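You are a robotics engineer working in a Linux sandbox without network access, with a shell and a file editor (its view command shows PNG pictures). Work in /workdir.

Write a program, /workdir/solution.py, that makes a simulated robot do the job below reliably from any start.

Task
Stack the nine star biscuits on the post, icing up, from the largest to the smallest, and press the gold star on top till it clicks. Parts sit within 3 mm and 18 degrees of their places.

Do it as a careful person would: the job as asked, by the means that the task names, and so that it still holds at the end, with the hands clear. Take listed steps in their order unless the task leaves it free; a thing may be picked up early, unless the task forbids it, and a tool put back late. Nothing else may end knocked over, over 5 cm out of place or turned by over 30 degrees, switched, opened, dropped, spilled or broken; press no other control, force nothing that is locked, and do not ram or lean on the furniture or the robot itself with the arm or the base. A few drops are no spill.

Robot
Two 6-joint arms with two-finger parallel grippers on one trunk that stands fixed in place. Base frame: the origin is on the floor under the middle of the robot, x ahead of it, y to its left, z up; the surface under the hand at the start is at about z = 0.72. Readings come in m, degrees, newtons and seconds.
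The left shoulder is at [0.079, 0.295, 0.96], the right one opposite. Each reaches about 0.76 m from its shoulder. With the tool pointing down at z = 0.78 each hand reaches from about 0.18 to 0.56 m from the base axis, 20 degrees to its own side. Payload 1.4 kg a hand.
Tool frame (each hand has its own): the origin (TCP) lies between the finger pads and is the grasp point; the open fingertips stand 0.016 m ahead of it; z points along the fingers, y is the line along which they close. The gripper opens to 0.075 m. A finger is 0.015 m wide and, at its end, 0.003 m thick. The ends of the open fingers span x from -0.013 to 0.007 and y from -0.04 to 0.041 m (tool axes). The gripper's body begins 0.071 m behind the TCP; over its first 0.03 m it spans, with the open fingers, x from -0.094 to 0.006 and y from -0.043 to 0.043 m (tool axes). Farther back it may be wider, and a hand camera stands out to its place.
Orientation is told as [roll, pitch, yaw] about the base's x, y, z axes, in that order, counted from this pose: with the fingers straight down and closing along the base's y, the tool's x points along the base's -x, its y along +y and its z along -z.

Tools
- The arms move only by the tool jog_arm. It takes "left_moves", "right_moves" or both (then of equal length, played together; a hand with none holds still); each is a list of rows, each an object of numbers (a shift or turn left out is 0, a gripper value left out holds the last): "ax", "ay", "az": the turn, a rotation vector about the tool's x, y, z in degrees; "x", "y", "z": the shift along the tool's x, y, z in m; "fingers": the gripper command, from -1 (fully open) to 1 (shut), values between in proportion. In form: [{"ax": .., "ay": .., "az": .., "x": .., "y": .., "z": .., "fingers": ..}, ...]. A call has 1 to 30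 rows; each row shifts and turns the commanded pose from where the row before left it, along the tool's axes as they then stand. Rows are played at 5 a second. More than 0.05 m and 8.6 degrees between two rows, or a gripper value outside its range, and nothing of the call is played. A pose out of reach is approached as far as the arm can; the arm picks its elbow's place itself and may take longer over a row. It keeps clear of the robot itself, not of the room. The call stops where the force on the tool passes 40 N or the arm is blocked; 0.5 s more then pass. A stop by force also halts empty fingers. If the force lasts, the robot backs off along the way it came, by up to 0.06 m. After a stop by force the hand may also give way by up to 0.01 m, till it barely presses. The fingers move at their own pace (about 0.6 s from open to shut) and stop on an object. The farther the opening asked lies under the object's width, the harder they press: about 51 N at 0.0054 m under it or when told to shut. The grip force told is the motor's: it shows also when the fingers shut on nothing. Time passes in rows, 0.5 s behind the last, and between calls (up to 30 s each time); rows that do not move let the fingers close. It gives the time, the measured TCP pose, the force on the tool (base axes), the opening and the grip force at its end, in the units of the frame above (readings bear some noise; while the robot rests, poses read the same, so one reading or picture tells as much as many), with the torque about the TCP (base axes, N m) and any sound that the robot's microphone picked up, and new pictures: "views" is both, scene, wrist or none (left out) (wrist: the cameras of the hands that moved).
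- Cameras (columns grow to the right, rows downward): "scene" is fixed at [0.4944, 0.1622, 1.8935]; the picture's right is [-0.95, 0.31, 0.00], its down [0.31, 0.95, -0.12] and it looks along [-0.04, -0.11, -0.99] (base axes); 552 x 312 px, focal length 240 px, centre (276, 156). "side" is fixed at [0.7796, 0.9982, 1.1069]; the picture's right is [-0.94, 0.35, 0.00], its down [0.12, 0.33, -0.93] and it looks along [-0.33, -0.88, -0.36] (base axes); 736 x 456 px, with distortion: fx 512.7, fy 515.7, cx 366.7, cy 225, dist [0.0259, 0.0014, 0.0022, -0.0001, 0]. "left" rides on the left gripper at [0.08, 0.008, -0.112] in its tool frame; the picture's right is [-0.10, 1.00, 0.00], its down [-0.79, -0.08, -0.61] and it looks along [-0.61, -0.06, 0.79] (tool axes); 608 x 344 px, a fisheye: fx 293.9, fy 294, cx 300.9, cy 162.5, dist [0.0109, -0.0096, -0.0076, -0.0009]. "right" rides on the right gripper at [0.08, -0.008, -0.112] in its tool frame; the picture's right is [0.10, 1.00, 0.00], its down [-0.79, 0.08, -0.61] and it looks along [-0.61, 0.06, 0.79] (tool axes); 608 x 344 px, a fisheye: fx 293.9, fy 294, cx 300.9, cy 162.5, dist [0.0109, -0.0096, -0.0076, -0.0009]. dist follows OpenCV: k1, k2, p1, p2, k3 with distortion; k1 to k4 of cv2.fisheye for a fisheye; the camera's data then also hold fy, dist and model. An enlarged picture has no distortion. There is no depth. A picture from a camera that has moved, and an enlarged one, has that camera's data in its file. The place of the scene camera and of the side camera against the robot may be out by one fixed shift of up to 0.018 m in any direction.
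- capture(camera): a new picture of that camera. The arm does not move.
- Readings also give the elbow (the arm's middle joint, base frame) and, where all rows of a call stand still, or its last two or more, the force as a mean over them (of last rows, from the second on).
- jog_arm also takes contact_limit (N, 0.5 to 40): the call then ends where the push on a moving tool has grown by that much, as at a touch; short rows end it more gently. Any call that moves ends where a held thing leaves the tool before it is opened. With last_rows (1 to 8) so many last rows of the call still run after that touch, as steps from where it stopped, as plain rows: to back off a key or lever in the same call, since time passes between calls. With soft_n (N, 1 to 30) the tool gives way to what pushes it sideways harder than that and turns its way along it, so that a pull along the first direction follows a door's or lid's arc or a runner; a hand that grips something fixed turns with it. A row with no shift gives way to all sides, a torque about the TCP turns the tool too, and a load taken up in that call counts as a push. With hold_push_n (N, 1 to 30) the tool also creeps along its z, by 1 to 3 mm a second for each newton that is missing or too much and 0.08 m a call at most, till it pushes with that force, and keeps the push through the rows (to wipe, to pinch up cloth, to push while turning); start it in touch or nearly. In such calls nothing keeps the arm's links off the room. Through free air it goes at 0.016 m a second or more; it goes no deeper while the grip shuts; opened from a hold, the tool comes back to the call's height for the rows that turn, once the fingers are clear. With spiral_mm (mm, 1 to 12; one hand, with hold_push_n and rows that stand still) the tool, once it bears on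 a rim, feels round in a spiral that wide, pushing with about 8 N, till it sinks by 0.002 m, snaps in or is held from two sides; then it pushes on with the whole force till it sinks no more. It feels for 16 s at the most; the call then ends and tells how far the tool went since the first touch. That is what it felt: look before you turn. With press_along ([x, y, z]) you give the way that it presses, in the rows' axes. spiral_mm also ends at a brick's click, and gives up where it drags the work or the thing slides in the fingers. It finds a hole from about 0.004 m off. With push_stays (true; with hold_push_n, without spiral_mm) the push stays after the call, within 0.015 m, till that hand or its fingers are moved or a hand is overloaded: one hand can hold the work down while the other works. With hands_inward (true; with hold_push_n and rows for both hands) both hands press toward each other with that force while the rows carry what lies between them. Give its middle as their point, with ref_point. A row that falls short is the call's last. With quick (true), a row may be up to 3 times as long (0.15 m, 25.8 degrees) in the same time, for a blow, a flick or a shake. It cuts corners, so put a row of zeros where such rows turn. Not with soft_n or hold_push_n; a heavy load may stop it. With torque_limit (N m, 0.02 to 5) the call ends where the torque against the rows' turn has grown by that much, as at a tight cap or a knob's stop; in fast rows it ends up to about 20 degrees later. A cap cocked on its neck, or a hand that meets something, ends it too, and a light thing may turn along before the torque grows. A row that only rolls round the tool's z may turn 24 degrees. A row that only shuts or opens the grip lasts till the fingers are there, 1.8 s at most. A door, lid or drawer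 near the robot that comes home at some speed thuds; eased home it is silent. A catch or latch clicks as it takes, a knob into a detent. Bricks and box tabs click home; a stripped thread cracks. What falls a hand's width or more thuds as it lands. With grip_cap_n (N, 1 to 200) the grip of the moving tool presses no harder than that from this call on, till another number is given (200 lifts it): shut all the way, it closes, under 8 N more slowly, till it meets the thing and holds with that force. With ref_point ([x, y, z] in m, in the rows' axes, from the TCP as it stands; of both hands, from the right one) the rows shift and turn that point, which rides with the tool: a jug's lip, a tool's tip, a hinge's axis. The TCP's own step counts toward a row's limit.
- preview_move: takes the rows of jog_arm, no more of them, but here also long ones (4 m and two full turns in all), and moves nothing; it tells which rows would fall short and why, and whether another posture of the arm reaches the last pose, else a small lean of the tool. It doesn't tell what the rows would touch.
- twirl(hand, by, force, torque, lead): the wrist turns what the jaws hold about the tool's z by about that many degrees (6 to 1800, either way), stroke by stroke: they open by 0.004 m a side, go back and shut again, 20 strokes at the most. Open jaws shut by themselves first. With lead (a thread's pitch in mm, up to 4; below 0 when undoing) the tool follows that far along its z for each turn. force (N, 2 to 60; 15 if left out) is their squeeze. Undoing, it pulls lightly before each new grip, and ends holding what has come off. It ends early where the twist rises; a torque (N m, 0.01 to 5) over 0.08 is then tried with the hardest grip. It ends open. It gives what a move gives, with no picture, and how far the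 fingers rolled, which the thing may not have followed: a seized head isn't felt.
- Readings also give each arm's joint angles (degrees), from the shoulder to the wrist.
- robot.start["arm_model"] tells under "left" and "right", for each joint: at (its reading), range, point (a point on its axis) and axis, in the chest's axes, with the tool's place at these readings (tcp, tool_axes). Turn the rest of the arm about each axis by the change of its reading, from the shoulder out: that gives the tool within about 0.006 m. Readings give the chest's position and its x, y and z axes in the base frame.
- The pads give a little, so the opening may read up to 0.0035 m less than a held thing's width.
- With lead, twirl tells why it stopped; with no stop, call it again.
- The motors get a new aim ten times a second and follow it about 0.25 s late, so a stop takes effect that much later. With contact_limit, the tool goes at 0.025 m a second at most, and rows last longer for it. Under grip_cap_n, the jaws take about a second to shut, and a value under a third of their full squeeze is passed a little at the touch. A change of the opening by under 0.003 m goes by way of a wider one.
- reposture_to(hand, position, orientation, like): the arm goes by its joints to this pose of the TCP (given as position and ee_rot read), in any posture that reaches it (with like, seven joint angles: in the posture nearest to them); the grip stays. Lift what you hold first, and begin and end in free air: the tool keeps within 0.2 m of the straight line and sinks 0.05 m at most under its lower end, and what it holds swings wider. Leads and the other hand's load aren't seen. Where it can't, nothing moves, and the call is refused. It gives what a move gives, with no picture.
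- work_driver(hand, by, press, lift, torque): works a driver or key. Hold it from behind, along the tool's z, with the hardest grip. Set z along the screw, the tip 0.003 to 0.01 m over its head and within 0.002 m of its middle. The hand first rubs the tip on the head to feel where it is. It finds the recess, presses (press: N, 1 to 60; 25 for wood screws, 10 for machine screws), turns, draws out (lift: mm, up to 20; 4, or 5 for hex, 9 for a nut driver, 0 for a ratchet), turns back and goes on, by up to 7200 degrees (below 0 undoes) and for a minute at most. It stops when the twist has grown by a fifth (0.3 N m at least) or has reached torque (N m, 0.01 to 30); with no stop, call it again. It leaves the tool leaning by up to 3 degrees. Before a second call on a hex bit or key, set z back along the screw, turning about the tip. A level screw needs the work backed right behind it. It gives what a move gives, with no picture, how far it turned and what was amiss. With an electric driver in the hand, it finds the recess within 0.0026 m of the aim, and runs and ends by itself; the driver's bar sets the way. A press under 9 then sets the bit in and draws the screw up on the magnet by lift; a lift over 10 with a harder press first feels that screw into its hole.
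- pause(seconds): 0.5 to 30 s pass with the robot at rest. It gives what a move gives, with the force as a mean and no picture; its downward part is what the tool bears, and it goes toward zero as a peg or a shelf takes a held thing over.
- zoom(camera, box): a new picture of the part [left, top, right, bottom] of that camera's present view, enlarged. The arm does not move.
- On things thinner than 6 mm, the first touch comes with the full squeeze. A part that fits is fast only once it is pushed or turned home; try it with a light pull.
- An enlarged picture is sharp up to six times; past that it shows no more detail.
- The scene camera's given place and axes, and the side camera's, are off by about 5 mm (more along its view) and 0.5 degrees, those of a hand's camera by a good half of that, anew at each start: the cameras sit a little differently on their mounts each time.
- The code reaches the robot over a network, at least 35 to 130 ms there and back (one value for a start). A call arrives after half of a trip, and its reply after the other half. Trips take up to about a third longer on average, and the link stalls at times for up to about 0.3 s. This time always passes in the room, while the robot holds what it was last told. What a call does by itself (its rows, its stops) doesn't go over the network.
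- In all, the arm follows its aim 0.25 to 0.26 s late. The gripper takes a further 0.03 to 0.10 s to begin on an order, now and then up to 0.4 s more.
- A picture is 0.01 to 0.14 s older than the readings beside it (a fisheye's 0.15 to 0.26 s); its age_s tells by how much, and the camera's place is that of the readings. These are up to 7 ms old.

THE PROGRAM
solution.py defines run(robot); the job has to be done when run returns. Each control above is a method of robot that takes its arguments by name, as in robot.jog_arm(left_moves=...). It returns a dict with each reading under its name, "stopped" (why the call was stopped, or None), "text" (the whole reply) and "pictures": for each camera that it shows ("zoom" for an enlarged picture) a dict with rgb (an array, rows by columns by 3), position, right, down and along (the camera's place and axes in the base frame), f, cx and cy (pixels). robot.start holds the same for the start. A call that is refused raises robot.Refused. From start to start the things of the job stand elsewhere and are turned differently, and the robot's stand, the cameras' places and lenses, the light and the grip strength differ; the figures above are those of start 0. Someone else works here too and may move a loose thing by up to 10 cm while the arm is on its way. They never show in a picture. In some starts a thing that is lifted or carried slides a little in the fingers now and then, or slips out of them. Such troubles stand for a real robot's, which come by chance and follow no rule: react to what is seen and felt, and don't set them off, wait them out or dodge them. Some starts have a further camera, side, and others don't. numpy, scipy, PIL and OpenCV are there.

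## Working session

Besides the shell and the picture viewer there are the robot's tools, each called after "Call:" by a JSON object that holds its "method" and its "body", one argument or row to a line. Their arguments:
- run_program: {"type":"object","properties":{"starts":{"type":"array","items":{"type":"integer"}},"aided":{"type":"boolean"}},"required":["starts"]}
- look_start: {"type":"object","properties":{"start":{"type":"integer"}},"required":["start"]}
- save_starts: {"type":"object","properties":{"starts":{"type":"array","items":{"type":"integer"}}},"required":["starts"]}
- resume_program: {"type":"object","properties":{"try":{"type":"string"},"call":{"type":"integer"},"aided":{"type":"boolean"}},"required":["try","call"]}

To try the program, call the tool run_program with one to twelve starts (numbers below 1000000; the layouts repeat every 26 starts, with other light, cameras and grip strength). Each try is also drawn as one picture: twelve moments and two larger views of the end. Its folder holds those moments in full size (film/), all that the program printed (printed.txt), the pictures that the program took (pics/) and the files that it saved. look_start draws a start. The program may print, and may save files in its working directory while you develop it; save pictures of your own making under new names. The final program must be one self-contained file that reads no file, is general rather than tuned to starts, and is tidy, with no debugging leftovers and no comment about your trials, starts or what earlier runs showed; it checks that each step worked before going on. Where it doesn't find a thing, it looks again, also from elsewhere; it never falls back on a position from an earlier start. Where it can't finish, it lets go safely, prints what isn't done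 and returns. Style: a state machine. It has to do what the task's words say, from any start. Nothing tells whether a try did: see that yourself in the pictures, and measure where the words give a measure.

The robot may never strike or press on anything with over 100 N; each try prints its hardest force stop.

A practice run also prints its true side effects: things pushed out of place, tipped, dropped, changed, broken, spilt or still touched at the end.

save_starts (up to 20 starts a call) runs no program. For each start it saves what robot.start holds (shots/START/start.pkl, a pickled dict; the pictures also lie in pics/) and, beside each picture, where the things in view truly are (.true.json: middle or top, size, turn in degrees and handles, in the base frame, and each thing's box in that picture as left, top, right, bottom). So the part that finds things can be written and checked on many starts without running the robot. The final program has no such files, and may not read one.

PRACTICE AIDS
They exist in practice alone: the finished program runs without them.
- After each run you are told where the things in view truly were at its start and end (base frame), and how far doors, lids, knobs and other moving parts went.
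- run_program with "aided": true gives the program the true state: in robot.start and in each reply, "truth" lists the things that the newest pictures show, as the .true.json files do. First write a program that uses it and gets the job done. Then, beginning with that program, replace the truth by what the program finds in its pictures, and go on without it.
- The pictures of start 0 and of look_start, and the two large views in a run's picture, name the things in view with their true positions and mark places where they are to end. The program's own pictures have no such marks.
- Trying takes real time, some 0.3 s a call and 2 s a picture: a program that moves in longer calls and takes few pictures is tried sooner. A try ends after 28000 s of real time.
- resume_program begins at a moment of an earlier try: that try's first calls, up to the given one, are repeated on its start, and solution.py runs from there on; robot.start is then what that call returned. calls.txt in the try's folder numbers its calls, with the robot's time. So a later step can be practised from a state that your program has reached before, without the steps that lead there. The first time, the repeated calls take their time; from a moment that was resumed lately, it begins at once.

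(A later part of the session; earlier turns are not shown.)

View /workdir/runs/065_start132/film.png

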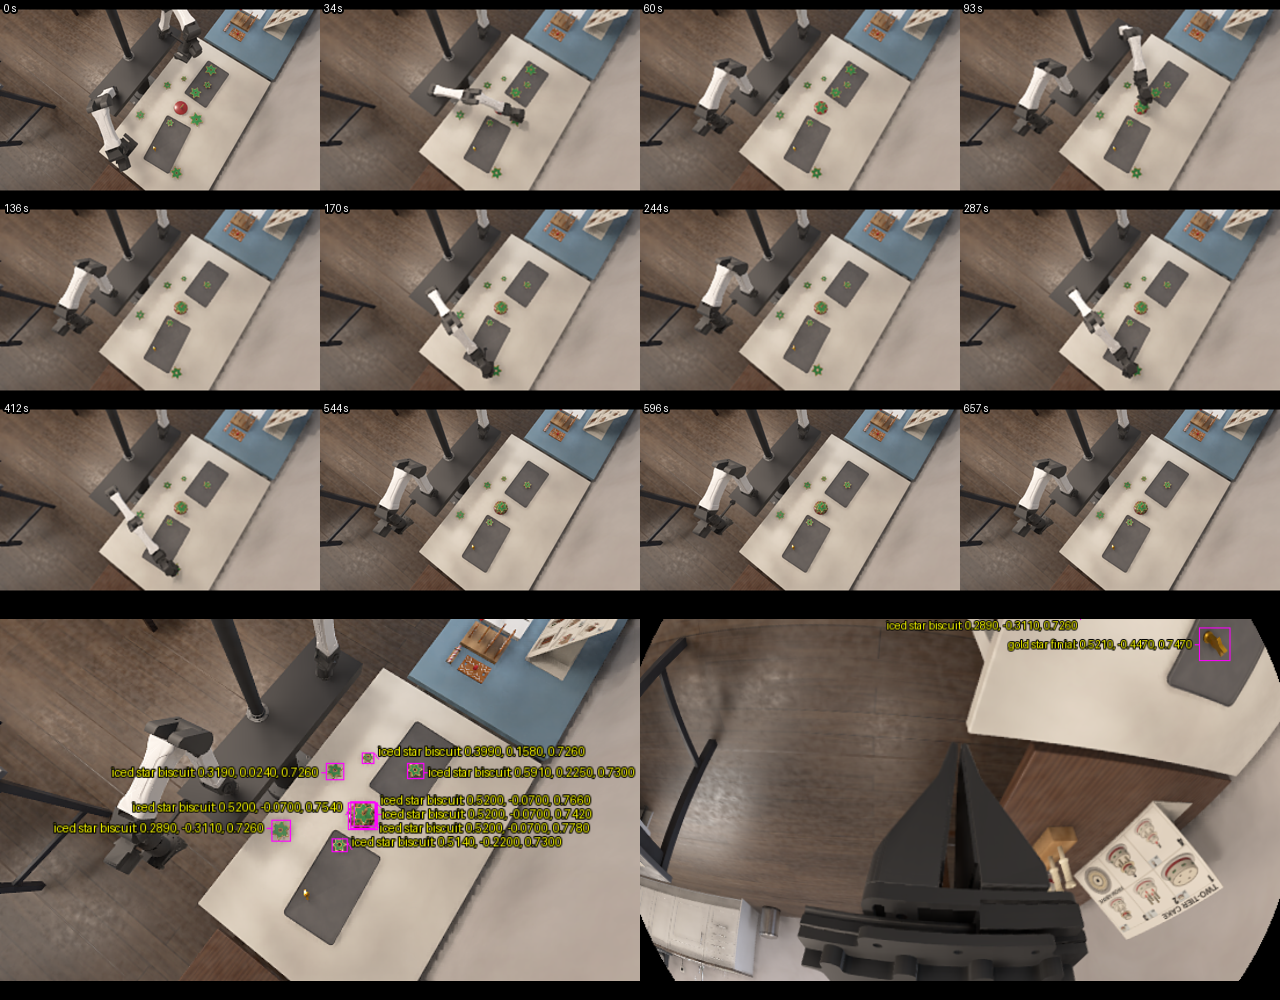

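```bash
cd /workdir && cp -r src /tmp/src_065 && cat src/f_table.py src/g_grips.py && sed -n 1,150p src/h_job.py
```

```text
# ---------------------------------------------------------------- what lies on the table

def hand_spheres():
    """The hand behind its fingertips as balls (x, y, z, radius) in the tool's frame."""
    fingers = [(0, 0, 0.0, 0.008), (-0.006, 0, -0.016, 0.013), (-0.014, 0, -0.035, 0.021), (-0.04, 0, -0.04, 0.018)]
    body = [(x, y, z, 0.022) for x in (-0.016, -0.044, -0.072) for y in (-0.026, 0, 0.026) for z in (-0.072, -0.1, -0.13)]
    camera = [(0.08, y, -0.114, 0.012) for y in (-0.008, 0.008)] + [(x, 0, -0.116, 0.012) for x in (0.02, 0.04, 0.06)]
    return np.array(fingers + body + camera)


HAND, FINGER_BALLS = hand_spheres(), 4
TRUNK_FRONT, TRUNK_SIDE, TRUNK_TOP = 0.175, 0.45, 0.885


class Table:
    """What is known of the things on the table, in the terms of the arms' readings."""

    def __init__(self):
        self.stand, self.count = None, 0
        self.biscuits, self.bare = [], []
        self.fresh = False      # no part has been gone for since the lists were made
        self.shunned = []       # ways that did not work for the part that is due

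    def survey(self, robot, parts=True):
        """Finds the stand and lists the parts anew: the overhead camera's whole picture shows where to enlarge it."""
        wide = View(robot.capture(camera="scene")["pictures"]["scene"])

        def enlarged(pose):
            box = wide.box(wide.project(pose.p)[0], wide.size / 10)
            return View(robot.zoom(camera="scene", box=box)["pictures"]["zoom"], wide.pose)

        self.take_stand(enlarged(self.stand) if self.count else wide)
        if parts:
            self.biscuits, self.bare, self.fresh = [], [], True
            for spot in spots_in(wide)[:16]:
                known = any(apart(spot.pose, patch.pose) < 0.025 for patch in self.biscuits + self.bare)
                if not known and not self.on_stand(spot):
                    self.take_parts(enlarged(spot.pose))

    def take_stand(self, view):
        base = base_in(view, self.stand if self.count else None)
        if base and (self.stand is None or apart(base, self.stand) > 0.03):
            self.stand = Pose(base.p, (self.stand or base).rot)

    def take_parts(self, view):
        """Adds the loose parts in a picture; of two patches at one place the larger, which is less hidden, counts."""
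        for listed, patches in zip((self.biscuits, self.bare), parts_in(view)):
            patches, listed[:] = sorted(listed + patches, key=lambda patch: -patch.area), []
            for patch in patches:
                if not self.on_stand(patch) and all(apart(patch.pose, other.pose) > 0.03 for other in listed):
                    listed.append(patch)

    def take_missing(self, view):
        """Adds what is missing from a slanting picture, in which sizes are too rough to tell ranks."""
        if self.stand is None:
            self.take_stand(view)
        known = [patch.pose for patch in self.biscuits] + [self.stand] * bool(self.count)
        icings, bare = ([patch for patch in patches if all(apart(patch.pose, pose) > 0.06 for pose in known)]
                        for patches in parts_in(view))
        if self.count == COUNT:
            self.bare += bare
        elif icings and self.next_part() is None:
            self.biscuits.append(min(icings, key=lambda patch: abs(patch.rank - self.count)))
            self.biscuits[-1].rank = self.count

    def on_stand(self, patch):
        return self.stand is not None and apart(patch.pose, self.stand) < (BASE_RADIUS + 0.004 if self.count else 0.03)

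    def next_part(self):
        """The largest biscuit, if all are in sight or its size is the one that is due; at last the gold star."""
        if self.count == COUNT:
            return self.star()
        nearest = min(self.biscuits, key=lambda patch: abs(patch.rank - self.count), default=None)
        if len(self.biscuits) == COUNT - self.count:
            return min(self.biscuits, key=lambda patch: patch.rank)
        return nearest if nearest and abs(nearest.rank - self.count) < 0.55 else None

    def star(self):
        likely = [patch for patch in self.bare if 0.00015 < patch.area < 0.0013 and patch.glow > 0.35]
        return max(likely, key=lambda patch: patch.glow, default=None)

    def clearance(self, arm, pose, joints, floor, but):
        """The least gap between an arm and the trunk, the sheets' rims or the things on the table, but for one of them."""
        things = [(self.stand.p, BASE_RADIUS, BASE_TOP), (self.stand.p, POST_RADIUS, POST_TOP)]
        things += [(self.stand.p, tip_radius(rank), stack_top(rank + 1)) for rank in range(self.count)]
        things += [(patch.pose.p, tip_radius(patch.rank), THICK + 0.004) for patch in self.biscuits if patch is not but]
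        things += [(patch.pose.p, 0.025, STAR_HEIGHT + 0.004) for patch in [self.star()] if patch and patch is not but]
        links = arm.chain.forward(joints)[1][2:]
        along = np.vstack([np.linspace(start, end, 6) for start, end in zip(links, links[1:])])
        middles, radii = np.vstack([pose(HAND[:, :3]), along]), np.r_[HAND[:, 3], np.full(len(along), 0.04)]
        gaps = [np.maximum(np.hypot(*(middles - place)[:, :2].T) - radius, middles[:, 2] - floor - top) - radii
                for place, radius, top in things]
        x, y, z = middles.T
        gaps.append(np.max([x - TRUNK_FRONT, np.abs(y) - TRUNK_SIDE, z - TRUNK_TOP], axis=0) - radii)
        return min(np.min(gaps), (z - floor - RIM - radii)[FINGER_BALLS:].min())

    def cost(self, arm, poses, floor, but=None):
        """How ill an arm goes through some poses, with the table at a height; infinite if it can't."""
        total, joints = 0.0, None
        for pose in poses:
            joints = arm.solve(pose, joints)
            gap = -1 if joints is None else self.clearance(arm, pose, joints, floor, but)
            if gap < 0.003:
                return np.inf
            total += arm.chain.strain(joints) + 3 * max(0.0, 1 - gap / 0.02) ** 2
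        azimuth = azimuth_of(poses[0].rot[:, 2])
        return total / len(poses) + sum(way.arm is arm and abs(wrap(way.azimuth - azimuth)) < 15 for way in self.shunned)


# ---------------------------------------------------------------- ways to take a part

HOLE_DEPTH, HOLE_SPREAD = 0.005, 0.0105
HOOK_DEPTH, EASY_REACH = 0.002, 0.675
STAR_OPENING = 0.045

# The hand comes along an azimuth and leans forward. For a far part it also rolls, which lifts its
# camera off the table, and stops short of the part's middle.
Way = namedtuple("Way", "arm azimuth lean roll short", defaults=(0.0, 0.0))


def in_hole(biscuit, way):
    """The hand with its shut fingertips in a biscuit's hole."""
    twice = np.radians(2 * way.lean)
    back, down = 0.0012 + HOLE_DEPTH * np.cos(twice), HOLE_DEPTH * np.sin(twice)
    return hand_pose(biscuit.p - back * heading(way.azimuth) - down * UP, way.azimuth, way.lean)


def hooked(biscuit, way):
    """The rolled hand with the lowest corner of its shut fingertips in a biscuit's hole."""
    pose = hand_pose(biscuit.p - way.short * heading(way.azimuth) - HOOK_DEPTH * UP, way.azimuth, way.lean, way.roll)
    return pose.shifted(pose.rot[:, 1] * np.sign(pose.rot[2, 1]) * FINGERTIP_SPREAD)


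def on_star(star, way):
    """The hand with its pads at the gold star's plate, clear of the socket."""
    rot = hand_pose(np.zeros(3), way.azimuth, way.lean, way.roll).rot
    along = heading(way.azimuth + wrap(star.yaw - way.azimuth, 180))
    return Pose(star.p + UP * (0.033 + 0.05 * way.short) - way.short * along - rot @ PAD, rot)


def between_pads(star, hand):
    """The gold star's pose in the tool's frame once the closing fingers have turned it flat."""
    star = hand.inverse() @ star
    across = np.array([0.0, np.sign(star.rot[1, 1]), 0.0])
    flat = Pose(PAD, aligning(star.rot[:, 1], across)) @ star.shifted(-PAD)
    return Pose(flat.p * (1, 0, 1), flat.rot)


def overlooking(part, way):
    return before(hand_pose(part.p, way.azimuth, way.lean), way, way.short, 0.075)


def before(pose, way, back=0.02, rise=0.05):
    """Where the hand stops to look before it goes on to a pose."""
    return pose.shifted(UP * rise - back * heading(way.azimuth))


def cheapest(offers, cost_of):
    """Of (cost, way) pairs, the way that costs least with a further cost added; None if none will do."""
    least, best = np.inf, None
    for cost, way in sorted(offers, key=lambda offer: offer[0]):
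        if cost < least and (cost := cost + cost_of(way)) < least:
            least, best = cost, way
    return best


def way_to_post(table, arm, lean):
    """The cost and the way of bringing a biscuit to the post along one of the post's corners."""
    stand = table.stand
    nearest = stand.yaw + 60 * np.floor((arm.bearing(stand) - stand.yaw) / 60)
    ways = [Way(arm, azimuth, lean) for azimuth in (nearest, nearest + 60)]
    places = [Pose(stand(UP * (POST_TOP + z))) for z in (0.06, 0.025)]
    costs = [table.cost(arm, [in_hole(place, way) for place in places], stand.p[2]) for way in ways]
    return min(costs), ways[int(np.argmin(costs))]


def way_to_pin(table, way):
    """The cost and the way of bringing the gold star, held as in a way, to the pin."""
    stand, offers = table.stand, []
    for aside in (0, -20, 20):
        turned = way._replace(azimuth=way.arm.bearing(stand) + aside)
        poses = [on_star(Pose.flat(stand(UP * z), turned.azimuth), turned) for z in (STAR_SEAT, POST_TOP + 0.02)]
        offers.append((table.cost(way.arm, poses, stand.p[2]) + abs(aside) / 40, turned))
    return min(offers, key=lambda offer: offer[0])


def way_to_look(table, part, arms):
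    """The best way to look at a part from above."""
    offers = [(((lean - 36) / 15) ** 2 + abs(aside) / 100 + 5 * back,
               Way(arm, arm.bearing(part.pose) + aside, lean, short=back))
              for arm, lean, aside, back in itertools.product(arms, (36, 46, 54), (0, -35, 35), (0.03, 0.06, 0.09))]
    return cheapest(offers, lambda way: table.cost(way.arm, [overlooking(part.pose, way)], TABLE))


def way_to_biscuit(table, part, arms, busy, azimuth=None):
    """The best way to take the next biscuit by its hole, along one of the hole's corners and rather near an azimuth."""
    biscuit, offers = part.pose, []
    corner = biscuit.yaw + hole_turn(table.count)
    for arm, lean in itertools.product(arms, (30, 36, 42, 48, 52)):
        if arm.distance(biscuit) < 0.72:
            fixed = way_to_post(table, arm, lean)[0] + ((lean - 41) / 10) ** 2 + 0.3 * (arm is not busy)
            nearest = arm.bearing(biscuit) + wrap(corner - arm.bearing(biscuit), 60)
            for askew, sixth in itertools.product((0, -10, 10, -20, 20), (0, -1, 1)):
                way = Way(arm, nearest + 60 * sixth + askew, lean)
                detour = azimuth is not None and abs(way.azimuth - azimuth) > 25
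                offers.append((fixed + (askew / (14 if lean < 50 else 9)) ** 2 + 2 * detour, way))
    return cheapest(offers, lambda way: table.cost(
        way.arm, [in_hole(biscuit, way), before(in_hole(biscuit, way), way)], biscuit.p[2] - THICK, part))


def way_to_hook(table, part, arm):
    """The best way to hook a far biscuit's hole: the steeper the finger's underside, the better it holds."""
    biscuit = part.pose
    choices = itertools.product(range(50, 67, 2), (-30, 30, -45, 45, -60, 60, -72, 72), (0.003, 0.005), (0, -15, 15))
    offers = [((lean + 17 * np.sin(np.radians(abs(roll)))) / 2 + 200 * short + abs(aside) / 30,
               Way(arm, arm.bearing(biscuit) + aside, lean, roll, short)) for lean, roll, short, aside in choices]

    def cost_of(way):
        hook = hooked(biscuit, way)
        poses = [hook, before(hook, way, 0.0, 0.025), before(hook, way, 0.03, 0.0)]
        return table.cost(arm, poses, biscuit.p[2] - THICK, part)
    return cheapest(offers, cost_of)


def pull_for(table, part, way, slant):
    """The shift that draws a hooked biscuit nearer, slanting to the side that has more room."""
    def room(shift):
        others = [patch.pose for patch in table.biscuits + table.bare if patch is not part] + [table.stand]
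        place = part.pose.shifted(shift)
        return min(0.12, *(apart(place, other) for other in others)) - 0.1 * way.arm.distance(place)
    distance = np.clip(way.arm.distance(part.pose) - EASY_REACH, 0.02, 0.035)
    return max((-distance * heading(way.azimuth + side * slant) for side in (1, -1)), key=room)


def way_to_star(table, part, arms, busy):
    """The best way to take the gold star by its flat sides; closing fingers turn it to suit them."""
    star, offers = part.pose, []
    for arm, lean in itertools.product(arms, (24, 32, 40, 48, 54, 58, 62, 66)):
        if arm.distance(star) < 0.78:
            fixed = way_to_pin(table, Way(arm, 0.0, lean))[0] + ((lean - 36) / 15) ** 2 + 0.3 * (arm is not busy)
            stretches = itertools.product((0, -30, 30, -45, 45), (0.0, 0.008, 0.014, 0.018, 0.022)) if lean > 50 else [(0, 0.0)]
            for (roll, short), aside in itertools.product(stretches, range(-30, 31, 10) if lean > 50 else range(-100, 101, 10)):
                way = Way(arm, arm.bearing(star) + aside, lean, roll, short)
                askew = np.degrees(np.arccos(min(1.0, abs(on_star(star, way).rot[:, 1] @ star.rot[:, 1]))))
                if askew < 65:
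                    offers.append((fixed + (askew / 25) ** 2 + 200 * short + abs(roll) / 30, way))
    return cheapest(offers, lambda way: table.cost(
        way.arm, [on_star(star, way), before(on_star(star, way), way, 0.03, 0.04)], star.p[2], part))


# ---------------------------------------------------------------- the job

TRIES = 22      # at each part
FIRM_LEAN = 42  # flatter fingers need a stretched arm, and they ride up a hole's near rim
LOSSES = 2      # a part that leaves a firm grip so often is caught on something, which more tugs would drag along


class Job:
    """The state machine: each state does one step, checks it and gives the next state."""

    def __init__(self, robot):
        self.robot, self.table = robot, Table()
        self.arms = [Arm(robot, side) for side in ("left", "right")]
        self.way = Way(self.arms[0], 0.0, 0.0)
        self.part = None        # the part that is due, as the table lists it
        self.held = None        # its pose in the tool's frame while it is held
        self.origin = None      # the way it was taken and the hand's pose then
        self.released = False   # it was let go on the post and has yet to be seen there
        self.tries, self.pulls, self.losses = 0, 0, 0

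    @property
    def arm(self):
        return self.way.arm

    @property
    def at_star(self):
        return self.table.count == COUNT

    @property
    def name(self):
        return "the gold star" if self.at_star else f"biscuit {self.table.count + 1}"

    def run(self):
        state = self.prepare
        while state:
            try:
                state = state()
            except (Trouble, self.robot.Refused) as trouble:
                print(f"{state.__name__}: {trouble}")
                self.tries += 1
                if state in (self.give_up, self.leave):
                    state = self.leave if state == self.give_up else None
                else:
                    state = self.recover if self.tries < TRIES else self.give_up

    def take(self, way):
        """Gives the table to the arm of a way."""
        if way is None:
            raise Trouble(f"{self.name} is out of reach")
        for arm in self.arms:
            if arm is not way.arm:
                arm.park()
        self.way = way

    # Finding one's way

    def prepare(self):
        """Measures where each hand's camera sits."""
        for arm in self.arms:
            arm.set_opening(FULL_OPENING)
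            for reach, lean in ((0.5, 55), (0.42, 30), (0.56, 62)):
                arm.travel(hand_pose(np.array([reach, 0.3 * arm.sign, 0.95]), 0, lean))
                if arm.calibrate():
                    break
            arm.park()
        return self.survey

    def survey(self):
        """Looks at the table from overhead, with the arms out of the way."""
        for arm in self.arms:
            arm.park()
        self.table.survey(self.robot)
        return self.inspect if self.table.stand else self.search

    def search(self):
        """Looks over the table with the hands' cameras for what the overhead camera does not show."""
        table = self.table
        for arm, (azimuth, reach) in itertools.product(self.arms, ((-35, 0.3), (0, 0.24), (30, 0.26), (10, 0.46), (-22, 0.48))):
            self.take(Way(arm, azimuth * arm.sign, 0))
            place = arm.chain.shoulder * (1, 1, 0) + reach * heading(self.way.azimuth)
            arm.set_opening(0.0)
            arm.travel(hand_pose(place + UP * 0.95, self.way.azimuth, 0))
            table.take_missing(arm.look(place + 0.12 * heading(self.way.azimuth) + UP * TABLE, 0.3))
            if table.stand and table.next_part():
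                return self.inspect
        self.tries += 3
        raise Trouble(f"{self.name if table.stand else 'the stand'} is nowhere to be seen")

    def lookout(self):
        """The hand's pose from which its camera sees the top of the stack and the post."""
        azimuth, lean = self.way.azimuth, self.way.lean
        camera = (hand_pose(np.zeros(3), 0, lean) @ self.arm.mount).p
        height = POST_TOP + (0.055 if self.at_star else 0.04)
        radius = tip_radius(max(self.table.count - 1, 0))
        away = (height + camera[2] - stack_top(self.table.count)) * np.tan(np.radians(min(lean + 7, 68))) + 0.8 * radius
        back = np.clip(away + camera[0], 0.04, 0.16)
        return hand_pose(self.table.stand.p + UP * height - back * heading(azimuth), azimuth, lean)

    def look_at_stand(self):
        return self.arm.look(self.table.stand(UP * 0.1), 0.15)

    def see_post_yaw(self):
        arm, table = self.arm, self.table
        view = arm.look(table.stand(UP * 0.03), 0.03)
        yaw = post_yaw(view, table.stand, arm.fingers_in(view))
        if yaw is not None:
            table.stand = Pose.flat(table.stand.p, yaw)

    def inspect(self):
        """Looks at the stand from near by, and counts whether a biscuit that was let go lies on it."""
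        table = self.table
        arm = min(self.arms, key=lambda arm: arm.distance(table.stand))
        self.take(Way(arm, arm.bearing(table.stand) + (0, 25, -25)[self.tries // 2 % 3], 30))
        arm.travel(self.lookout())
        view = self.look_at_stand()
        counts = [table.count] + [table.count + 1] * (self.released and not self.at_star)
        fits = {count: fit_stand(view, count, table.stand, 0.05, arm.fingers_in(view)) for count in counts}
        count = max(counts, key=lambda count: sum(fits[count].shares) if fits[count] else 0)
        if fits[count] is None:
            table.stand = table.stand if table.count else None
            raise Trouble("the stand is not where it was seen")
        table.stand = arm.level_by(fits[count].pose)
        if count > table.count:
            self.count_in()
        if table.count == 0:
            self.see_post_yaw()
        return self.verify if self.released and self.at_star and table.star() is None else self.choose

    def choose(self):
        """Turns to the next part."""
        table = self.table
        self.part, self.tries = table.next_part(), self.tries + 1
        if self.tries > TRIES:
            return self.give_up
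        if self.part is None:
            return self.search if table.fresh else self.survey
        table.fresh = False
        way = None if self.at_star else way_to_biscuit(table, self.part, self.arms, self.arm)
        self.take(way or way_to_look(table, self.part, self.arms))
        self.part.pose.p[2] = self.arm.floor + (0.0 if self.at_star else THICK)
        return self.approach if way else self.scout

    def scout(self):
        """Looks from near by at a part for which the overhead camera shows no way."""
        self.arm.travel(overlooking(self.part.pose, self.way))
        if self.at_star:
            self.arm.set_opening(STAR_OPENING)
            self.see_star(0.04, range(0, 180, 30))
```

```bash
cd /workdir && sed -n 150,235p src/h_job.py; ls runs/065_start132 runs/065_start132/pics | head -30; cat runs/065_start132/printed.txt; cut -c1-170 runs/065_start132/calls.txt | sed -n 105,400p | awk 'NR%1==0' | cut -c1-110 | tail -130
```

```text
            self.see_star(0.04, range(0, 180, 30))
            return self.approach_star
        self.see_biscuit(0.04)
        way = way_to_biscuit(self.table, self.part, [self.arm], self.arm)
        self.way = way or self.way
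        return self.approach if way else self.pull

    # The biscuits

    def see_biscuit(self, reach, identify=False):
        rank = self.table.count
        view = self.arm.look(self.part.pose.p, tip_radius(rank) + reach + 0.005)
        seen = find_biscuit(view, rank, self.part.pose, reach, self.arm.fingers_in(view))
        if seen is None or (identify and rank_of(view, rank, seen, self.arm.fingers_in(view)) != rank):
            raise Trouble(f"{self.name} is not where it was seen")
        self.part.pose = self.arm.level_by(seen, THICK)

    def approach(self):
        """Stops above the biscuit, makes sure of it and settles how to take it."""
        arm, expected = self.arm, self.part.pose
        arm.travel(before(in_hole(expected, self.way), self.way))
        self.see_biscuit(0.04, identify=True)
        way = way_to_biscuit(self.table, self.part, [arm], arm, self.way.azimuth)
        if way is None or self.tries >= TRIES:
            return self.choose
        settled = abs(way.azimuth - self.way.azimuth) <= 25 and apart(expected, self.part.pose) < 0.03
        self.way, self.tries = way, self.tries + (not settled)
        return self.pick if settled else self.approach

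    def pull(self):
        """Hooks a far biscuit's hole with a fingertip and draws it nearer; each further pull slants and presses more."""
        arm = self.arm
        self.take(way := way_to_hook(self.table, self.part, arm))
        arm.set_opening(0.0)
        arm.travel(before(hooked(self.part.pose, way), way, 0.02, 0.055))
        self.see_biscuit(0.02)
        self.take(way := way_to_hook(self.table, self.part, arm))
        arm.reach(before(hooked(self.part.pose, way), way, 0.0, 0.022), 0.06, 0.003, 3)
        self.see_biscuit(0.01)
        hook, shift = hooked(self.part.pose, way), pull_for(self.table, self.part, way, min(25 * self.pulls, 45))
        arm.reach(hook, 0.03, 0.0012, 5)
        self.pulls += 1
        pressing = arm.aim.shifted(-UP * min(0.008 * self.pulls, 0.024))
        arm.follow([pressing] + arm.line(pressing, pressing.shifted(shift), 0.025))
        arm.relax()
        self.part.pose = self.part.pose.shifted(shift / 2)
        arm.reach(before(arm.pose, way, 0.005, 0.055), 0.08, 0.01, 2)
        self.see_biscuit(0.03)
        if way_to_biscuit(self.table, self.part, self.arms, arm) or self.pulls > 6:
            return self.choose
        return self.pull

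    def pick(self):
        """Puts the shut fingertips in the hole, which spares the brittle points, and spreads them by steps."""
        arm, way = self.arm, self.way
        slant = max(0, way.lean - FIRM_LEAN)
        arm.set_opening(0.0)
        for rise in (0.03, 0.019) if slant else (0.016,):
            arm.reach(before(in_hole(self.part.pose, way), way, 0.0, rise), 0.05 if slant else 0.1, 0.003, 1)
            self.see_biscuit(0.01)
        grip = in_hole(self.part.pose, way)
        arm.reach(before(grip, way, -0.0003 * slant, 0.0), 0.03, 0.0009, 5)
        if slant:
            arm.follow([arm.aim.shifted(-UP * 0.0012 * slant)])
        for opening in (0.0032, 0.0064, HOLE_SPREAD):
            arm.set_opening(opening)
        if not self.holding():
            self.let_go()
            raise Trouble(f"the fingertips missed the hole of {self.name}")
        self.held = grip.inverse() @ Pose.flat(self.part.pose.p - UP * 0.001, way.azimuth + hole_turn(self.table.count))
        self.origin, self.released = (way, grip), False
        arm.slide(before(arm.pose, way, 0.005, 0.025), 0.06, 0)
        return self.carry

    def holding(self):
        """Whether the fingers' opening is that of the grip on the part."""
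        return 0.003 < self.arm.opening < 0.011 if self.at_star else 0.004 < self.arm.opening < HOLE_SPREAD - 0.0018

    def let_go(self):
        self.held = None
        self.arm.set_opening(STAR_OPENING if self.at_star else 0.002)

    def hand_for(self, height):
        """The hand's pose that holds the part level on the post's axis, a biscuit with its hole turned to suit."""
        yaw = (hand_pose(np.zeros(3), self.way.azimuth, self.way.lean, self.way.roll) @ self.held).yaw
        if not self.at_star:
runs/065_start132:
calls.txt
film
film.png
pics
printed.txt
solution.py

runs/065_start132/pics:
000_left.json
000_left.png
000_right.json
000_right.png
000_scene.json
000_scene.png
000_side.json
000_side.png
003_zoom.json
003_zoom.png
008_zoom.json
008_zoom.png
011_scene.json
011_scene.png
012_zoom.json
012_zoom.png
013_zoom.json
013_zoom.png
014_zoom.json
014_zoom.png
015_zoom.json
pick: the fingertips missed the hole of biscuit 4
thread: the hole did not go over the pin
approach: biscuit 4 is not where it was seen
approach: biscuit 4 is not where it was seen
approach: biscuit 4 is not where it was seen
approach: biscuit 4 is not where it was seen
approach: biscuit 4 is not where it was seen
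Not done: 3 of 9 biscuits are stacked, and the gold star was not seen clicked on the post.
271 351.8 s zoom
272 356.2 s jog_arm
273 357.0 s jog_arm
274 357.1 s zoom
275 360.9 s jog_arm
276 361.6 s jog_arm
277 361.7 s zoom
278 363.3 s jog_arm
279 366.8 s jog_arm
280 367.6 s jog_arm
281 368.3 s jog_arm
282 368.4 s zoom
283 370.6 s jog_arm
284 371.4 s jog_arm
285 372.1 s jog_arm
286 373.1 s jog_arm
287 373.9 s jog_arm
288 374.0 s zoom
289 376.3 s jog_arm
290 377.1 s jog_arm
291 378.0 s jog_arm
292 378.8 s jog_arm
293 379.8 s jog_arm
294 380.6 s jog_arm
295 381.3 s jog_arm
296 382.3 s jog_arm
297 383.1 s jog_arm
298 383.9 s jog_arm
299 390.0 s jog_arm
300 390.8 s jog_arm
301 392.0 s jog_arm
302 392.7 s jog_arm
303 394.3 s jog_arm
304 395.3 s jog_arm
305 395.4 s zoom
306 400.0 s jog_arm
307 400.0 s zoom
308 401.5 s jog_arm
309 403.7 s jog_arm
310 404.5 s jog_arm
311 404.5 s zoom
312 405.8 s jog_arm
313 406.6 s jog_arm
314 407.4 s jog_arm
315 408.4 s jog_arm
316 409.2 s jog_arm
317 409.4 s zoom
318 411.7 s jog_arm
319 412.5 s jog_arm
320 413.5 s jog_arm
321 414.2 s jog_arm
322 415.2 s jog_arm
323 416.0 s jog_arm
324 417.0 s jog_arm
325 417.8 s jog_arm
326 418.8 s jog_arm
327 419.6 s jog_arm
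328 420.5 s jog_arm
329 421.3 s jog_arm
330 422.3 s jog_arm
331 423.1 s jog_arm
332 424.3 s jog_arm
333 425.2 s jog_arm
334 426.0 s jog_arm
335 427.0 s jog_arm
336 427.8 s jog_arm
337 429.0 s jog_arm
338 435.1 s jog_arm
339 435.2 s zoom
340 438.9 s jog_arm
341 438.9 s zoom
342 440.7 s jog_arm
343 441.7 s jog_arm
344 441.8 s zoom
345 443.0 s jog_arm
346 443.1 s zoom
347 444.5 s jog_arm
348 445.5 s jog_arm
349 446.5 s jog_arm
350 447.6 s jog_arm
351 448.8 s jog_arm
352 450.4 s jog_arm
353 456.3 s jog_arm
354 456.4 s capture
355 456.5 s zoom
356 456.7 s zoom
357 456.8 s zoom
358 456.9 s zoom
359 457.1 s zoom
360 457.2 s zoom
361 462.7 s jog_arm
362 462.8 s zoom
363 469.1 s jog_arm
364 470.0 s jog_arm
365 474.3 s jog_arm
366 474.4 s zoom
367 475.5 s jog_arm
368 477.7 s jog_arm
369 477.8 s zoom
370 482.8 s jog_arm
371 488.6 s jog_arm
372 488.7 s zoom
373 495.1 s jog_arm
374 499.9 s jog_arm
375 499.9 s zoom
376 501.5 s jog_arm
377 503.1 s jog_arm
378 507.4 s jog_arm
379 507.5 s capture
380 507.5 s zoom
381 507.7 s zoom
382 507.9 s zoom
383 508.0 s zoom
384 508.1 s zoom
385 508.2 s zoom
386 514.1 s jog_arm
387 514.1 s zoom
388 520.5 s jog_arm
389 527.4 s jog_arm
390 531.0 s jog_arm
391 531.0 s zoom
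392 532.7 s jog_arm
393 534.3 s jog_arm
394 541.2 s jog_arm
395 544.4 s jog_arm
396 544.5 s capture
397 544.5 s zoom
398 544.7 s zoom
399 544.8 s zoom
400 545.0 s zoom
```

```bash
cd /workdir && cat src/d_arm.py; cat dev/wrap.py
```

```text
# ---------------------------------------------------------------- the arms

FULL_OPENING = 0.075
FINGERTIP = np.array([0.0068, 0.0, 0.016])
FINGERTIP_SPREAD = 0.0034
PAD = np.array([0.0, 0.0, 0.006])
TRAVEL_HEIGHT = 0.935
ELBOW_STOP, ELBOW_PLANNED, ELBOW_EASY = 17.5, 22, 30
FRICTION = np.array([0.08, 0.32, 0.2, 0.22, 0.11, 0.1])     # how far each joint stays behind its command
READINESS = np.array([0.2, 0.09, 0.3, 1.5, 1.0, 1.5])       # how freely each joint is used for fine corrections


class Trouble(Exception):
    """A step did not work."""


def hand_pose(fingertips, azimuth, lean, roll=0.0):
    """The tool's pose with its fingertips at a place, leaning forward from straight down and rolled about its fingers."""
    rot = spin(UP * azimuth) @ spin((0, -lean, 0)) @ TOOL_DOWN @ spin(UP * roll)
    return Pose(fingertips - rot @ FINGERTIP, rot)


def finger_shape(opening):
    """The two fingers as convex pieces in the tool's frame."""
    blade = np.array([(0.007, 0, 0.016), (-0.004, 0, 0.016), (0.007, 0.003, 0.016), (-0.004, 0.003, 0.016),
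                      (0.007, 0, -0.045), (-0.06, 0, -0.04), (0.007, 0.022, -0.045), (-0.06, 0.022, -0.04)])
    return [(blade + (0, opening / 2, 0)) * (1, sign, 1) for sign in (1, -1)]


class Chain:
    """An arm's joints, from the robot's own model of it."""

    def __init__(self, start, side):
        model = start["arm_model"][side]
        chest = Pose(start["chest position"], np.array(start["chest axes"]).T)
        self.used = [i for i, axis in enumerate(model["axis"]) if np.any(axis)]
        self.zero = np.array(model["at"])[self.used]
        self.low, self.high = np.array(model["range"])[self.used].T
        self.points = chest(np.array(model["point"])[self.used])
        axes = np.array(model["axis"])[self.used] @ chest.rot.T
        self.axes = axes / np.linalg.norm(axes, axis=1)[:, None]
        self.tool = chest @ Pose(model["tcp"], Rotation.from_matrix(np.array(model["tool_axes"]).T).as_matrix())
        self.shoulder = self.points[0]
        upper, fore = self.points[2] - self.points[1], self.points[3] - self.points[2]
        self.straight = self.zero[2] - np.degrees(np.arctan2(np.cross(upper, fore) @ self.axes[2], upper @ fore))

    def forward(self, joints):
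        """The tool's pose, and each joint's point and axis."""
        rot, shift, points, axes = np.eye(3), np.zeros(3), [], []
        for point, axis, angle in zip(self.points, self.axes, joints - self.zero):
            points.append(rot @ point + shift)
            axes.append(rot @ axis)
            rot = rot @ spin(axis * angle)
            shift = points[-1] - rot @ point
        return Pose(shift, rot) @ self.tool, np.array(points), np.array(axes)

    def solve(self, pose, joints=None, bend=ELBOW_PLANNED):
        """The joint angles that give a pose with the elbow up and at least so far bent, or None."""
        if joints is None:
            joints = np.array([0.0, 30.0, 90.0, 20.0, 90.0, 0.0])
            swing = azimuth_of(pose.p - self.shoulder) - azimuth_of(self.points[3] - self.shoulder)
            joints[0] = self.zero[0] + wrap(swing) * self.axes[0, 2]
        low = np.maximum(self.low + 2, [-180, -180, self.straight + bend, -180, 15, -180])
        high = np.minimum(self.high - 2, [180, 180, 180, 180, 165, 180])
        for _ in range(25):
            now, points, axes = self.forward(joints)
            error = np.r_[pose.p - now.p, 0.2 * cv2.Rodrigues(pose.rot @ now.rot.T)[0][:, 0]]
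            if np.abs(error).max() < 1e-4:
                return joints
            slopes = np.vstack([np.cross(axes, now.p - points).T, 0.2 * axes.T])
            step = np.degrees(np.linalg.solve(slopes.T @ slopes + 1e-5 * np.eye(6), slopes.T @ error))
            joints, last = np.clip(joints + step * min(1.0, 30 / np.abs(step).max()), low, high), joints
            if np.abs(joints - last).max() < 0.1 * min(np.abs(step).max(), 10):
                break
        return None

    def strain(self, joints):
        """A cost that grows as joints near their ends and the elbow straightens."""
        room = np.minimum(joints - self.low, self.high - joints)
        return float((np.maximum(0, 1 - room / 20) ** 2).sum() + max(0, (self.straight + 45 - joints[2]) / 25) ** 2
                     + ((joints[4] - 90) / 60) ** 2)


class Arm:
    """One arm. `pose` is the tool's pose as read, turned by the error that its camera last showed."""

    def __init__(self, robot, side):
        self.robot, self.side = robot, side
        self.sign = 1 if side == "left" else -1
        self.chain = Chain(robot.start, side)
        self.skew, self.floor = np.eye(3), TABLE + 0.008
        self.heard, self.parked = "", False
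        self.note(robot.start)
        self.aim, self.drag = self.reading, np.zeros(6)
        self.lens = robot.start["pictures"][side]
        self.mount = self.reading.inverse() @ View(self.lens).pose

    def note(self, reply):
        def value(name):
            return np.array(reply[f"{self.side}_{name}"], float)
        turn = Rotation.from_euler("xyz", value("ee_rot"), degrees=True).as_matrix()
        self.reading = Pose(value("position"), turn @ TOOL_DOWN)
        self.joints = value("joint angles")[self.chain.used]
        self.opening, self.squeeze = float(value("opening")), float(value("finger_force"))
        self.heard += str(reply.get("heard") or "")

    @property
    def pose(self):
        return Pose(self.reading.p, self.skew @ self.reading.rot)

    def as_read(self, pose):
        return Pose(pose.p, self.skew.T @ pose.rot)

    def bearing(self, pose):
        return azimuth_of(pose.p - self.chain.shoulder)

    def distance(self, pose):
        return length((pose.p - self.chain.shoulder)[:2])

    def solve(self, pose, joints=None, bend=ELBOW_PLANNED):
        return self.chain.solve(self.as_read(pose), joints, bend)

    def drawn_in(self, aim):
        """An aim brought so near that the elbow stays off its stop, beyond which the hand would plunge."""
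        if self.distance(aim) > 0.42:
            for shift in np.arange(0.0, 0.05, 0.0015):
                nearer = aim.shifted(-shift * heading(self.bearing(aim)))
                if self.chain.solve(nearer, bend=ELBOW_STOP) is not None:
                    return nearer
        return aim

    def joints_for(self, aim):
        """The joint angles for a command, or the present ones if there are none."""
        for start in (self.joints, None):
            if (joints := self.chain.solve(aim, start, 2)) is not None:
                return joints
        return self.joints

    def play(self, rows):
        """Plays rows; tells why they stopped, if they did."""
        self.parked = False
        for first in range(0, len(rows), 30):
            reply = self.robot.jog_arm(**{f"{self.side}_moves": rows[first:first + 30]})
            self.note(reply)
            if reply["stopped"]:
                self.aim = self.reading
                return reply["stopped"]
        return None

    def follow(self, aims, rest=1):
        """Leads the commanded pose through poses that are given as they would be read, and rests for some rows."""
        rows = []
        for aim in map(self.drawn_in, aims):
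            start = self.aim
            self.drag = np.clip(self.drag + self.joints_for(aim) - self.joints_for(start), -FRICTION, FRICTION)
            count = int(max(length(aim.p - start.p) / 0.049, start.angle_to(aim) / 8.4)) + 1
            for index in range(1, count + 1):
                between = start.toward(aim, index / count)
                step = self.aim.inverse() @ between
                rows.append(dict(zip(("x", "y", "z", "ax", "ay", "az"), map(float, (*step.p, *turn_of(step.rot))))))
                self.aim = between
        stopped = self.play(rows + [{} for _ in range(rest)])
        if rest and self.joints[2] < self.chain.straight + 40:
            self.steady()
        return stopped

    def steady(self):
        """Waits till the arm has stopped swaying, as it does for a while when it is stretched."""
        for _ in range(4):
            last = self.reading.p
            self.play([{}])
            if length(self.reading.p - last) < 0.001:
                break

    def line(self, start, end, speed):
        """The rows' poses from one pose to another, swinging about the shoulder."""
        swings = [self.bearing(pose) for pose in (start, end)]
        first, last = (Pose.flat(self.chain.shoulder, swing).inverse() @ pose for swing, pose in zip(swings, (start, end)))
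        swing = wrap(swings[1] - swings[0])
        way = np.hypot(length(last.p - first.p), np.radians(swing) * max(first.p[0], last.p[0]))
        elbow = np.radians(abs(self.joints_for(end)[2] - self.joints_for(start)[2]))
        count = int(max(way / speed, 0.26 * elbow / speed, (first.angle_to(last) + abs(swing) / 2) / 40) * 5) + 1
        return [Pose.flat(self.chain.shoulder, swings[0] + swing * part) @ first.toward(last, part)
                for part in np.arange(1, count + 1) / count]

    def turned(self, turn):
        """The command that turns the joints by some angles; those that turn back have friction to overcome."""
        extra = (FRICTION * np.sign(turn) - self.drag) * np.clip(np.abs(turn) / 0.15 - 0.3, 0, 1)
        return self.chain.forward(self.joints_for(self.aim) + turn + extra)[0]

    def with_lag(self, pose):
        """The command that would bring the tool to a pose if the arm lagged as it does now."""
        lag = self.aim.rot @ self.reading.rot.T
        aim = Pose(pose.p + self.aim.p - self.reading.p, lag @ self.as_read(pose).rot)
        joints = self.chain.solve(aim, self.joints, 2)
        return aim if joints is None else self.turned(joints - self.joints_for(self.aim))

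    def nudged(self, goal, point):
        """The command that closes a small gap at a point of the tool, mostly by the wrist, whose friction matters least."""
        now, points, axes = self.chain.forward(self.joints)
        slopes = np.vstack([np.radians(np.cross(axes, now(point) - points).T) / 0.0005, axes.T])
        error = np.r_[(goal(point) - self.pose(point)) / 0.0005, turn_of(goal.rot @ self.pose.rot.T)]
        return self.turned(np.linalg.solve(slopes.T @ slopes + np.diag(READINESS ** -2.0), slopes.T @ error))

    def slide(self, goal, speed=0.1, rest=1):
        """Goes straight to a pose near by; tells why it stopped, if it did."""
        return self.follow(self.line(self.aim, self.with_lag(goal), speed), rest)

    def raised(self, pose):
        """A pose lifted to the travelling height, and drawn in or pushed out as far as the reach demands."""
        outward = heading(self.bearing(pose))
        for shift in (0.0, -0.02, -0.04, 0.02, -0.06, 0.04, -0.09):
            high = pose.shifted(UP * max(0.0, TRAVEL_HEIGHT - pose.p[2]) + shift * outward)
            if self.solve(high, bend=ELBOW_EASY) is not None:
                return high
        return pose.shifted(UP * max(0.0, TRAVEL_HEIGHT - pose.p[2]))

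    def travel(self, goal, speed=0.22):
        """Goes to a pose above everything on the table, or straight if it is close."""
        if self.solve(goal) is None:
            raise Trouble(f"the {self.side} arm cannot reach there")
        close = length((goal.p - self.pose.p)[:2]) < 0.04 and self.pose.angle_to(goal) < 20
        sag = UP * np.clip(self.aim.p[2] - self.reading.p[2], 0.003, 0.012)
        aims = [self.aim]
        for corner in [goal] if close else [self.raised(self.pose), self.raised(goal), goal]:
            corner = self.as_read(corner).shifted(sag)
            if length(corner.p - aims[-1].p) > 0.002 or corner.angle_to(aims[-1]) > 1:
                aims += self.line(aims[-1], corner, speed / 2 if close else speed)
        stopped = self.follow(aims[1:], 2)
        if stopped or length(self.pose.p - goal.p) > 0.04:
            self.aim = self.reading
            raise Trouble(f"the {self.side} arm did not get there: {stopped}")

    def reach(self, goal, speed, within, tries, point=FINGERTIP):
        """Slides to a pose and gently closes the gap that friction leaves at a point; gives the gap."""
        stopped, start = self.slide(goal, speed), self.aim.p
        for attempt in range(tries):
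            aim = self.nudged(goal, point)
            there = length(goal(point) - self.pose(point)) < within * (1 + attempt / 5) and self.pose.angle_to(goal) < 2.0
            if stopped or there or length(aim.p - start) > 0.025:
                break
            stopped = self.follow([aim])
        return length(goal(point) - self.pose(point))

    def relax(self):
        """Stops bearing on anything."""
        self.follow([self.reading], 2)

    def set_opening(self, opening):
        """Moves the fingers and waits till they are there, or rest against something."""
        rows = [{"fingers": float(np.clip(1 - 2 * opening / FULL_OPENING, -1, 1))}, {}]
        for _ in range(5):
            last = self.opening
            self.play(rows)
            late = opening > self.opening and self.squeeze > 5
            if not late and (abs(self.opening - opening) < 0.001 or abs(self.opening - last) < 0.0005):
                break
            rows = [{}]

    def park(self):
        """Goes out of the other arm's way and out of the overhead camera's view of the table."""
        if not self.parked:
            self.travel(hand_pose(np.array([0.10, 0.55 * self.sign, 0.97]), 80 * self.sign, 20))
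            self.parked = True

    def look(self, point, radius):
        """An enlarged picture of a ball round a point, from the hand's camera."""
        camera = self.pose @ self.mount
        wide = View(self.lens, camera)
        half = np.clip(wide.f * np.arctan(radius / length(point - camera.p)), 45, wide.size.min() / 2)
        box = wide.box(wide.project(point)[0], half)
        return View(self.robot.zoom(camera=self.side, box=box)["pictures"]["zoom"], camera)

    def fingers_in(self, view):
        return hulls_of(view, self.pose, finger_shape(self.opening))

    def level_by(self, seen, height=0.0):
        """Takes a thing that stands level at a height over the table as the measure of the readings; gives its pose anew."""
        in_tool = self.pose.inverse() @ seen
        self.skew = aligning(seen.rot[:, 2]) @ self.skew
        self.floor = (self.pose @ in_tool).p[2] - height
        return self.pose @ in_tool

    def calibrate(self):
        """Finds where the camera truly sits on the hand, from the fingertips in its picture."""
        view = self.look(self.pose(FINGERTIP), 0.06)
        light = view.colours.light
        rays = []
        for sign in (1, -1):
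            expected = view.project(self.pose(FINGERTIP + (0, sign * (self.opening + FINGERTIP_SPREAD) / 2, 0)))[0]
            left, top = np.maximum(np.round(expected - 50).astype(int), 0)
            patch = light[top:top + 130, left:left + 100]
            dark, bright = np.percentile(patch[-25:], 5), np.median(patch[:15])
            finger = [blob for blob in blobs(patch < (dark + bright) / 2, 200) if blob[:, 1].max() > len(patch) - 1]
            if len(finger) != 1 or finger[0][:, 1].min() < 2 or bright < 1.8 * dark:
                return False
            highest = finger[0][:, 1].min()
            tip = finger[0][finger[0][:, 1] < highest + 3, 0].mean() + left, highest + top - 0.5
            rays.append(view.rays(tip)[0] @ self.pose.rot)
        rays = [ray / ray[2] for ray in rays]
        depth = (self.opening + FINGERTIP_SPREAD) / (rays[0][1] - rays[1][1])
        place = FINGERTIP - depth * (rays[0] + rays[1]) / 2
        if length(place - self.mount.p) > 0.015:
            return False
        self.mount = Pose(place, self.mount.rot)
        return True



# ---- development only
_log=open('log.txt','w',buffering=1);_print=print
def print(*a,**k):
    _print(*a,**k,file=_log)
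    if not (str(a[0]).startswith(('  ','>')) or str(a[0])[0].isdigit()) or str(a[0]).startswith('   !!'): _print(f'{_T[0]:.0f}s',*a)
import pickle,functools,time as _time
np.set_printoptions(precision=1,suppress=True,linewidth=220)
LOG=[];_fit=fit;_fits=[];_T=[0.0]
def fit(*a,**k):
    r=_fit(*a,**k);_fits.append((a[1],r));return r
def _wrapfind(name):
    f=globals()[name]
    def g(view,*a,**k):
        _fits.clear();r0=r=f(view,*a,**k)
        if isinstance(r,Fit): r=r.pose
        parts,best=max(_fits,key=lambda x:x[1].shares[0]*x[1].points[0]*len(x[0])) if _fits else ([],Fit(Pose()))
        n=len(LOG);im=view.rgb[...,::-1].copy()
        for o,*_ in parts:
            for u in view.project(best.pose(o(view,best.pose)[0])): cv2.circle(im,(int(u[0]),int(u[1])),0,(255,0,255),-1)
        cv2.putText(im,f'{n} {name} {np.round(best.shares,2).tolist()} {"ok" if r is not None else "NONE"}',(3,im.shape[0]-8),0,0.6,(0,255,255),2)
        cv2.imwrite(f'ov_{n:03d}.jpg',im)
        enc=lambda x:('P',x.p,x.rot) if isinstance(x,Pose) else x
        LOG.append(dict(name=name,png=cv2.imencode('.png',view.rgb)[1],pose=enc(view.pose),f=view.f,centre=view.centre,a=[enc(x) for x in a],k=k,r=enc(r)))
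        pickle.dump(LOG[-1],open(f'look_{n:03d}.pkl','wb'))
        guess=[x for x in a if isinstance(x,Pose)][-1]
        off=Pose(UP*POST_TOP) if name in('fit_stand','find_pin') else Pose()
        d=f'{((r@off).p-(guess@off).p)*1000} {turn_of(r.rot@guess.rot.T)}' if isinstance(r,Pose) else r*1000 if isinstance(r,np.ndarray) else r
        print(f'   [{n}] {"star" if "star" in name else name.split("_")[1]} {np.round(best.shares,2).tolist()} {int(best.points[0])} {d}')
        return r0
    globals()[name]=g
for _n in ('find_biscuit','find_held_biscuit','fit_stand','find_pin','post_yaw','post_aside','find_star','find_held_star'): _wrapfind(_n)
_note=Arm.note
def _n2(self,reply):
    _note(self,reply);_T[0]=reply.get('t',0);self.reply=reply
    if reply.get('heard') or reply.get('stopped'): print('   !!',reply.get('heard'),reply.get('stopped'))
Arm.note=_n2
_settle=Arm.reach
def _s2(self,goal,speed,within,tries,point=FINGERTIP):
    n=len(MOVES);r=_settle(self,goal,speed,within,tries,point)
    if within<0.002: print('   settle',len(MOVES)-n-1,f'{r*1000:.1f}',(goal(point)-self.pose(point))*1000,f'{self.pose.angle_to(goal):.1f}')
    return r
Arm.reach=_s2
_cal=Arm.calibrate
def _c2(self):
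    m=self.mount.p;r=_cal(self);print('   calibrate',self.side,r,(self.mount.p-m)*1000);return r
Arm.calibrate=_c2
def _wrapstate(name):
    f=getattr(Job,name)
    @functools.wraps(f)
    def g(self):
        if name not in('choose',): print(f'{_T[0]:.0f}s {name} k={self.table.count} {self.arm.side} az={self.way.azimuth:.0f} lean={self.way.lean} r{self.way.roll:.0f} s{self.way.short*1000:.0f} open={self.arm.opening*1000:.1f} calls={CALLS[0]}')
        r=f(self)
        if name=='survey': print('   stand',self.table.stand and self.table.stand.p*1000,'ranks',[float(round(p.rank,2)) for p in self.table.biscuits],'bare',[(round(p.area*1e6),round(p.glow,2),p.pose.p[:2].round(2).tolist()) for p in self.table.bare if p.area<0.007 and p.glow>0.2])
        return r
    setattr(Job,name,g)
for _n in [n for n in 'verify leave prepare scout crown admire relocate survey search inspect choose approach pull pick carry thread check free choose_star approach_star pick_star carry_star set_star press finish recover give_up put_back'.split() if hasattr(Job,n)]: _wrapstate(_n)
CALLS=[0]
class Counted:
    def __init__(s,r): s._r=r;s.start=r.start;s.Refused=r.Refused
    def __getattr__(s,n):
        f=getattr(s._r,n)
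        def g(**k):
            CALLS[0]+=1;return f(**k)
        return g
MOVES=[];_fo=Arm.follow
def _fo2(self,aims,rest=1):
    r=_fo(self,aims,rest);MOVES.append((self.side,_T[0],self.aim.p,self.aim.rot,self.reading.p,self.reading.rot,self.joints,self.reply[self.side+'_wrist_force'],rest,len(aims)));return r
Arm.follow=_fo2
def _trace(J,g):
    a=J.arm;print('     at',spin(-UP*J.way.azimuth)@(a.pose.p-g.p)*1000,'lag',spin(-UP*J.way.azimuth)@(a.aim.p-a.reading.p)*1000,'F',a.force,a.joints[1:4])
Job.trace=_trace
def run(robot):
    try: Job(Counted(robot)).run();print('end',_T[0],CALLS[0])
    finally: pickle.dump((MOVES,{k:v for k,v in robot.start.items() if k!='pictures'}),open('moves.pkl','wb'))
```

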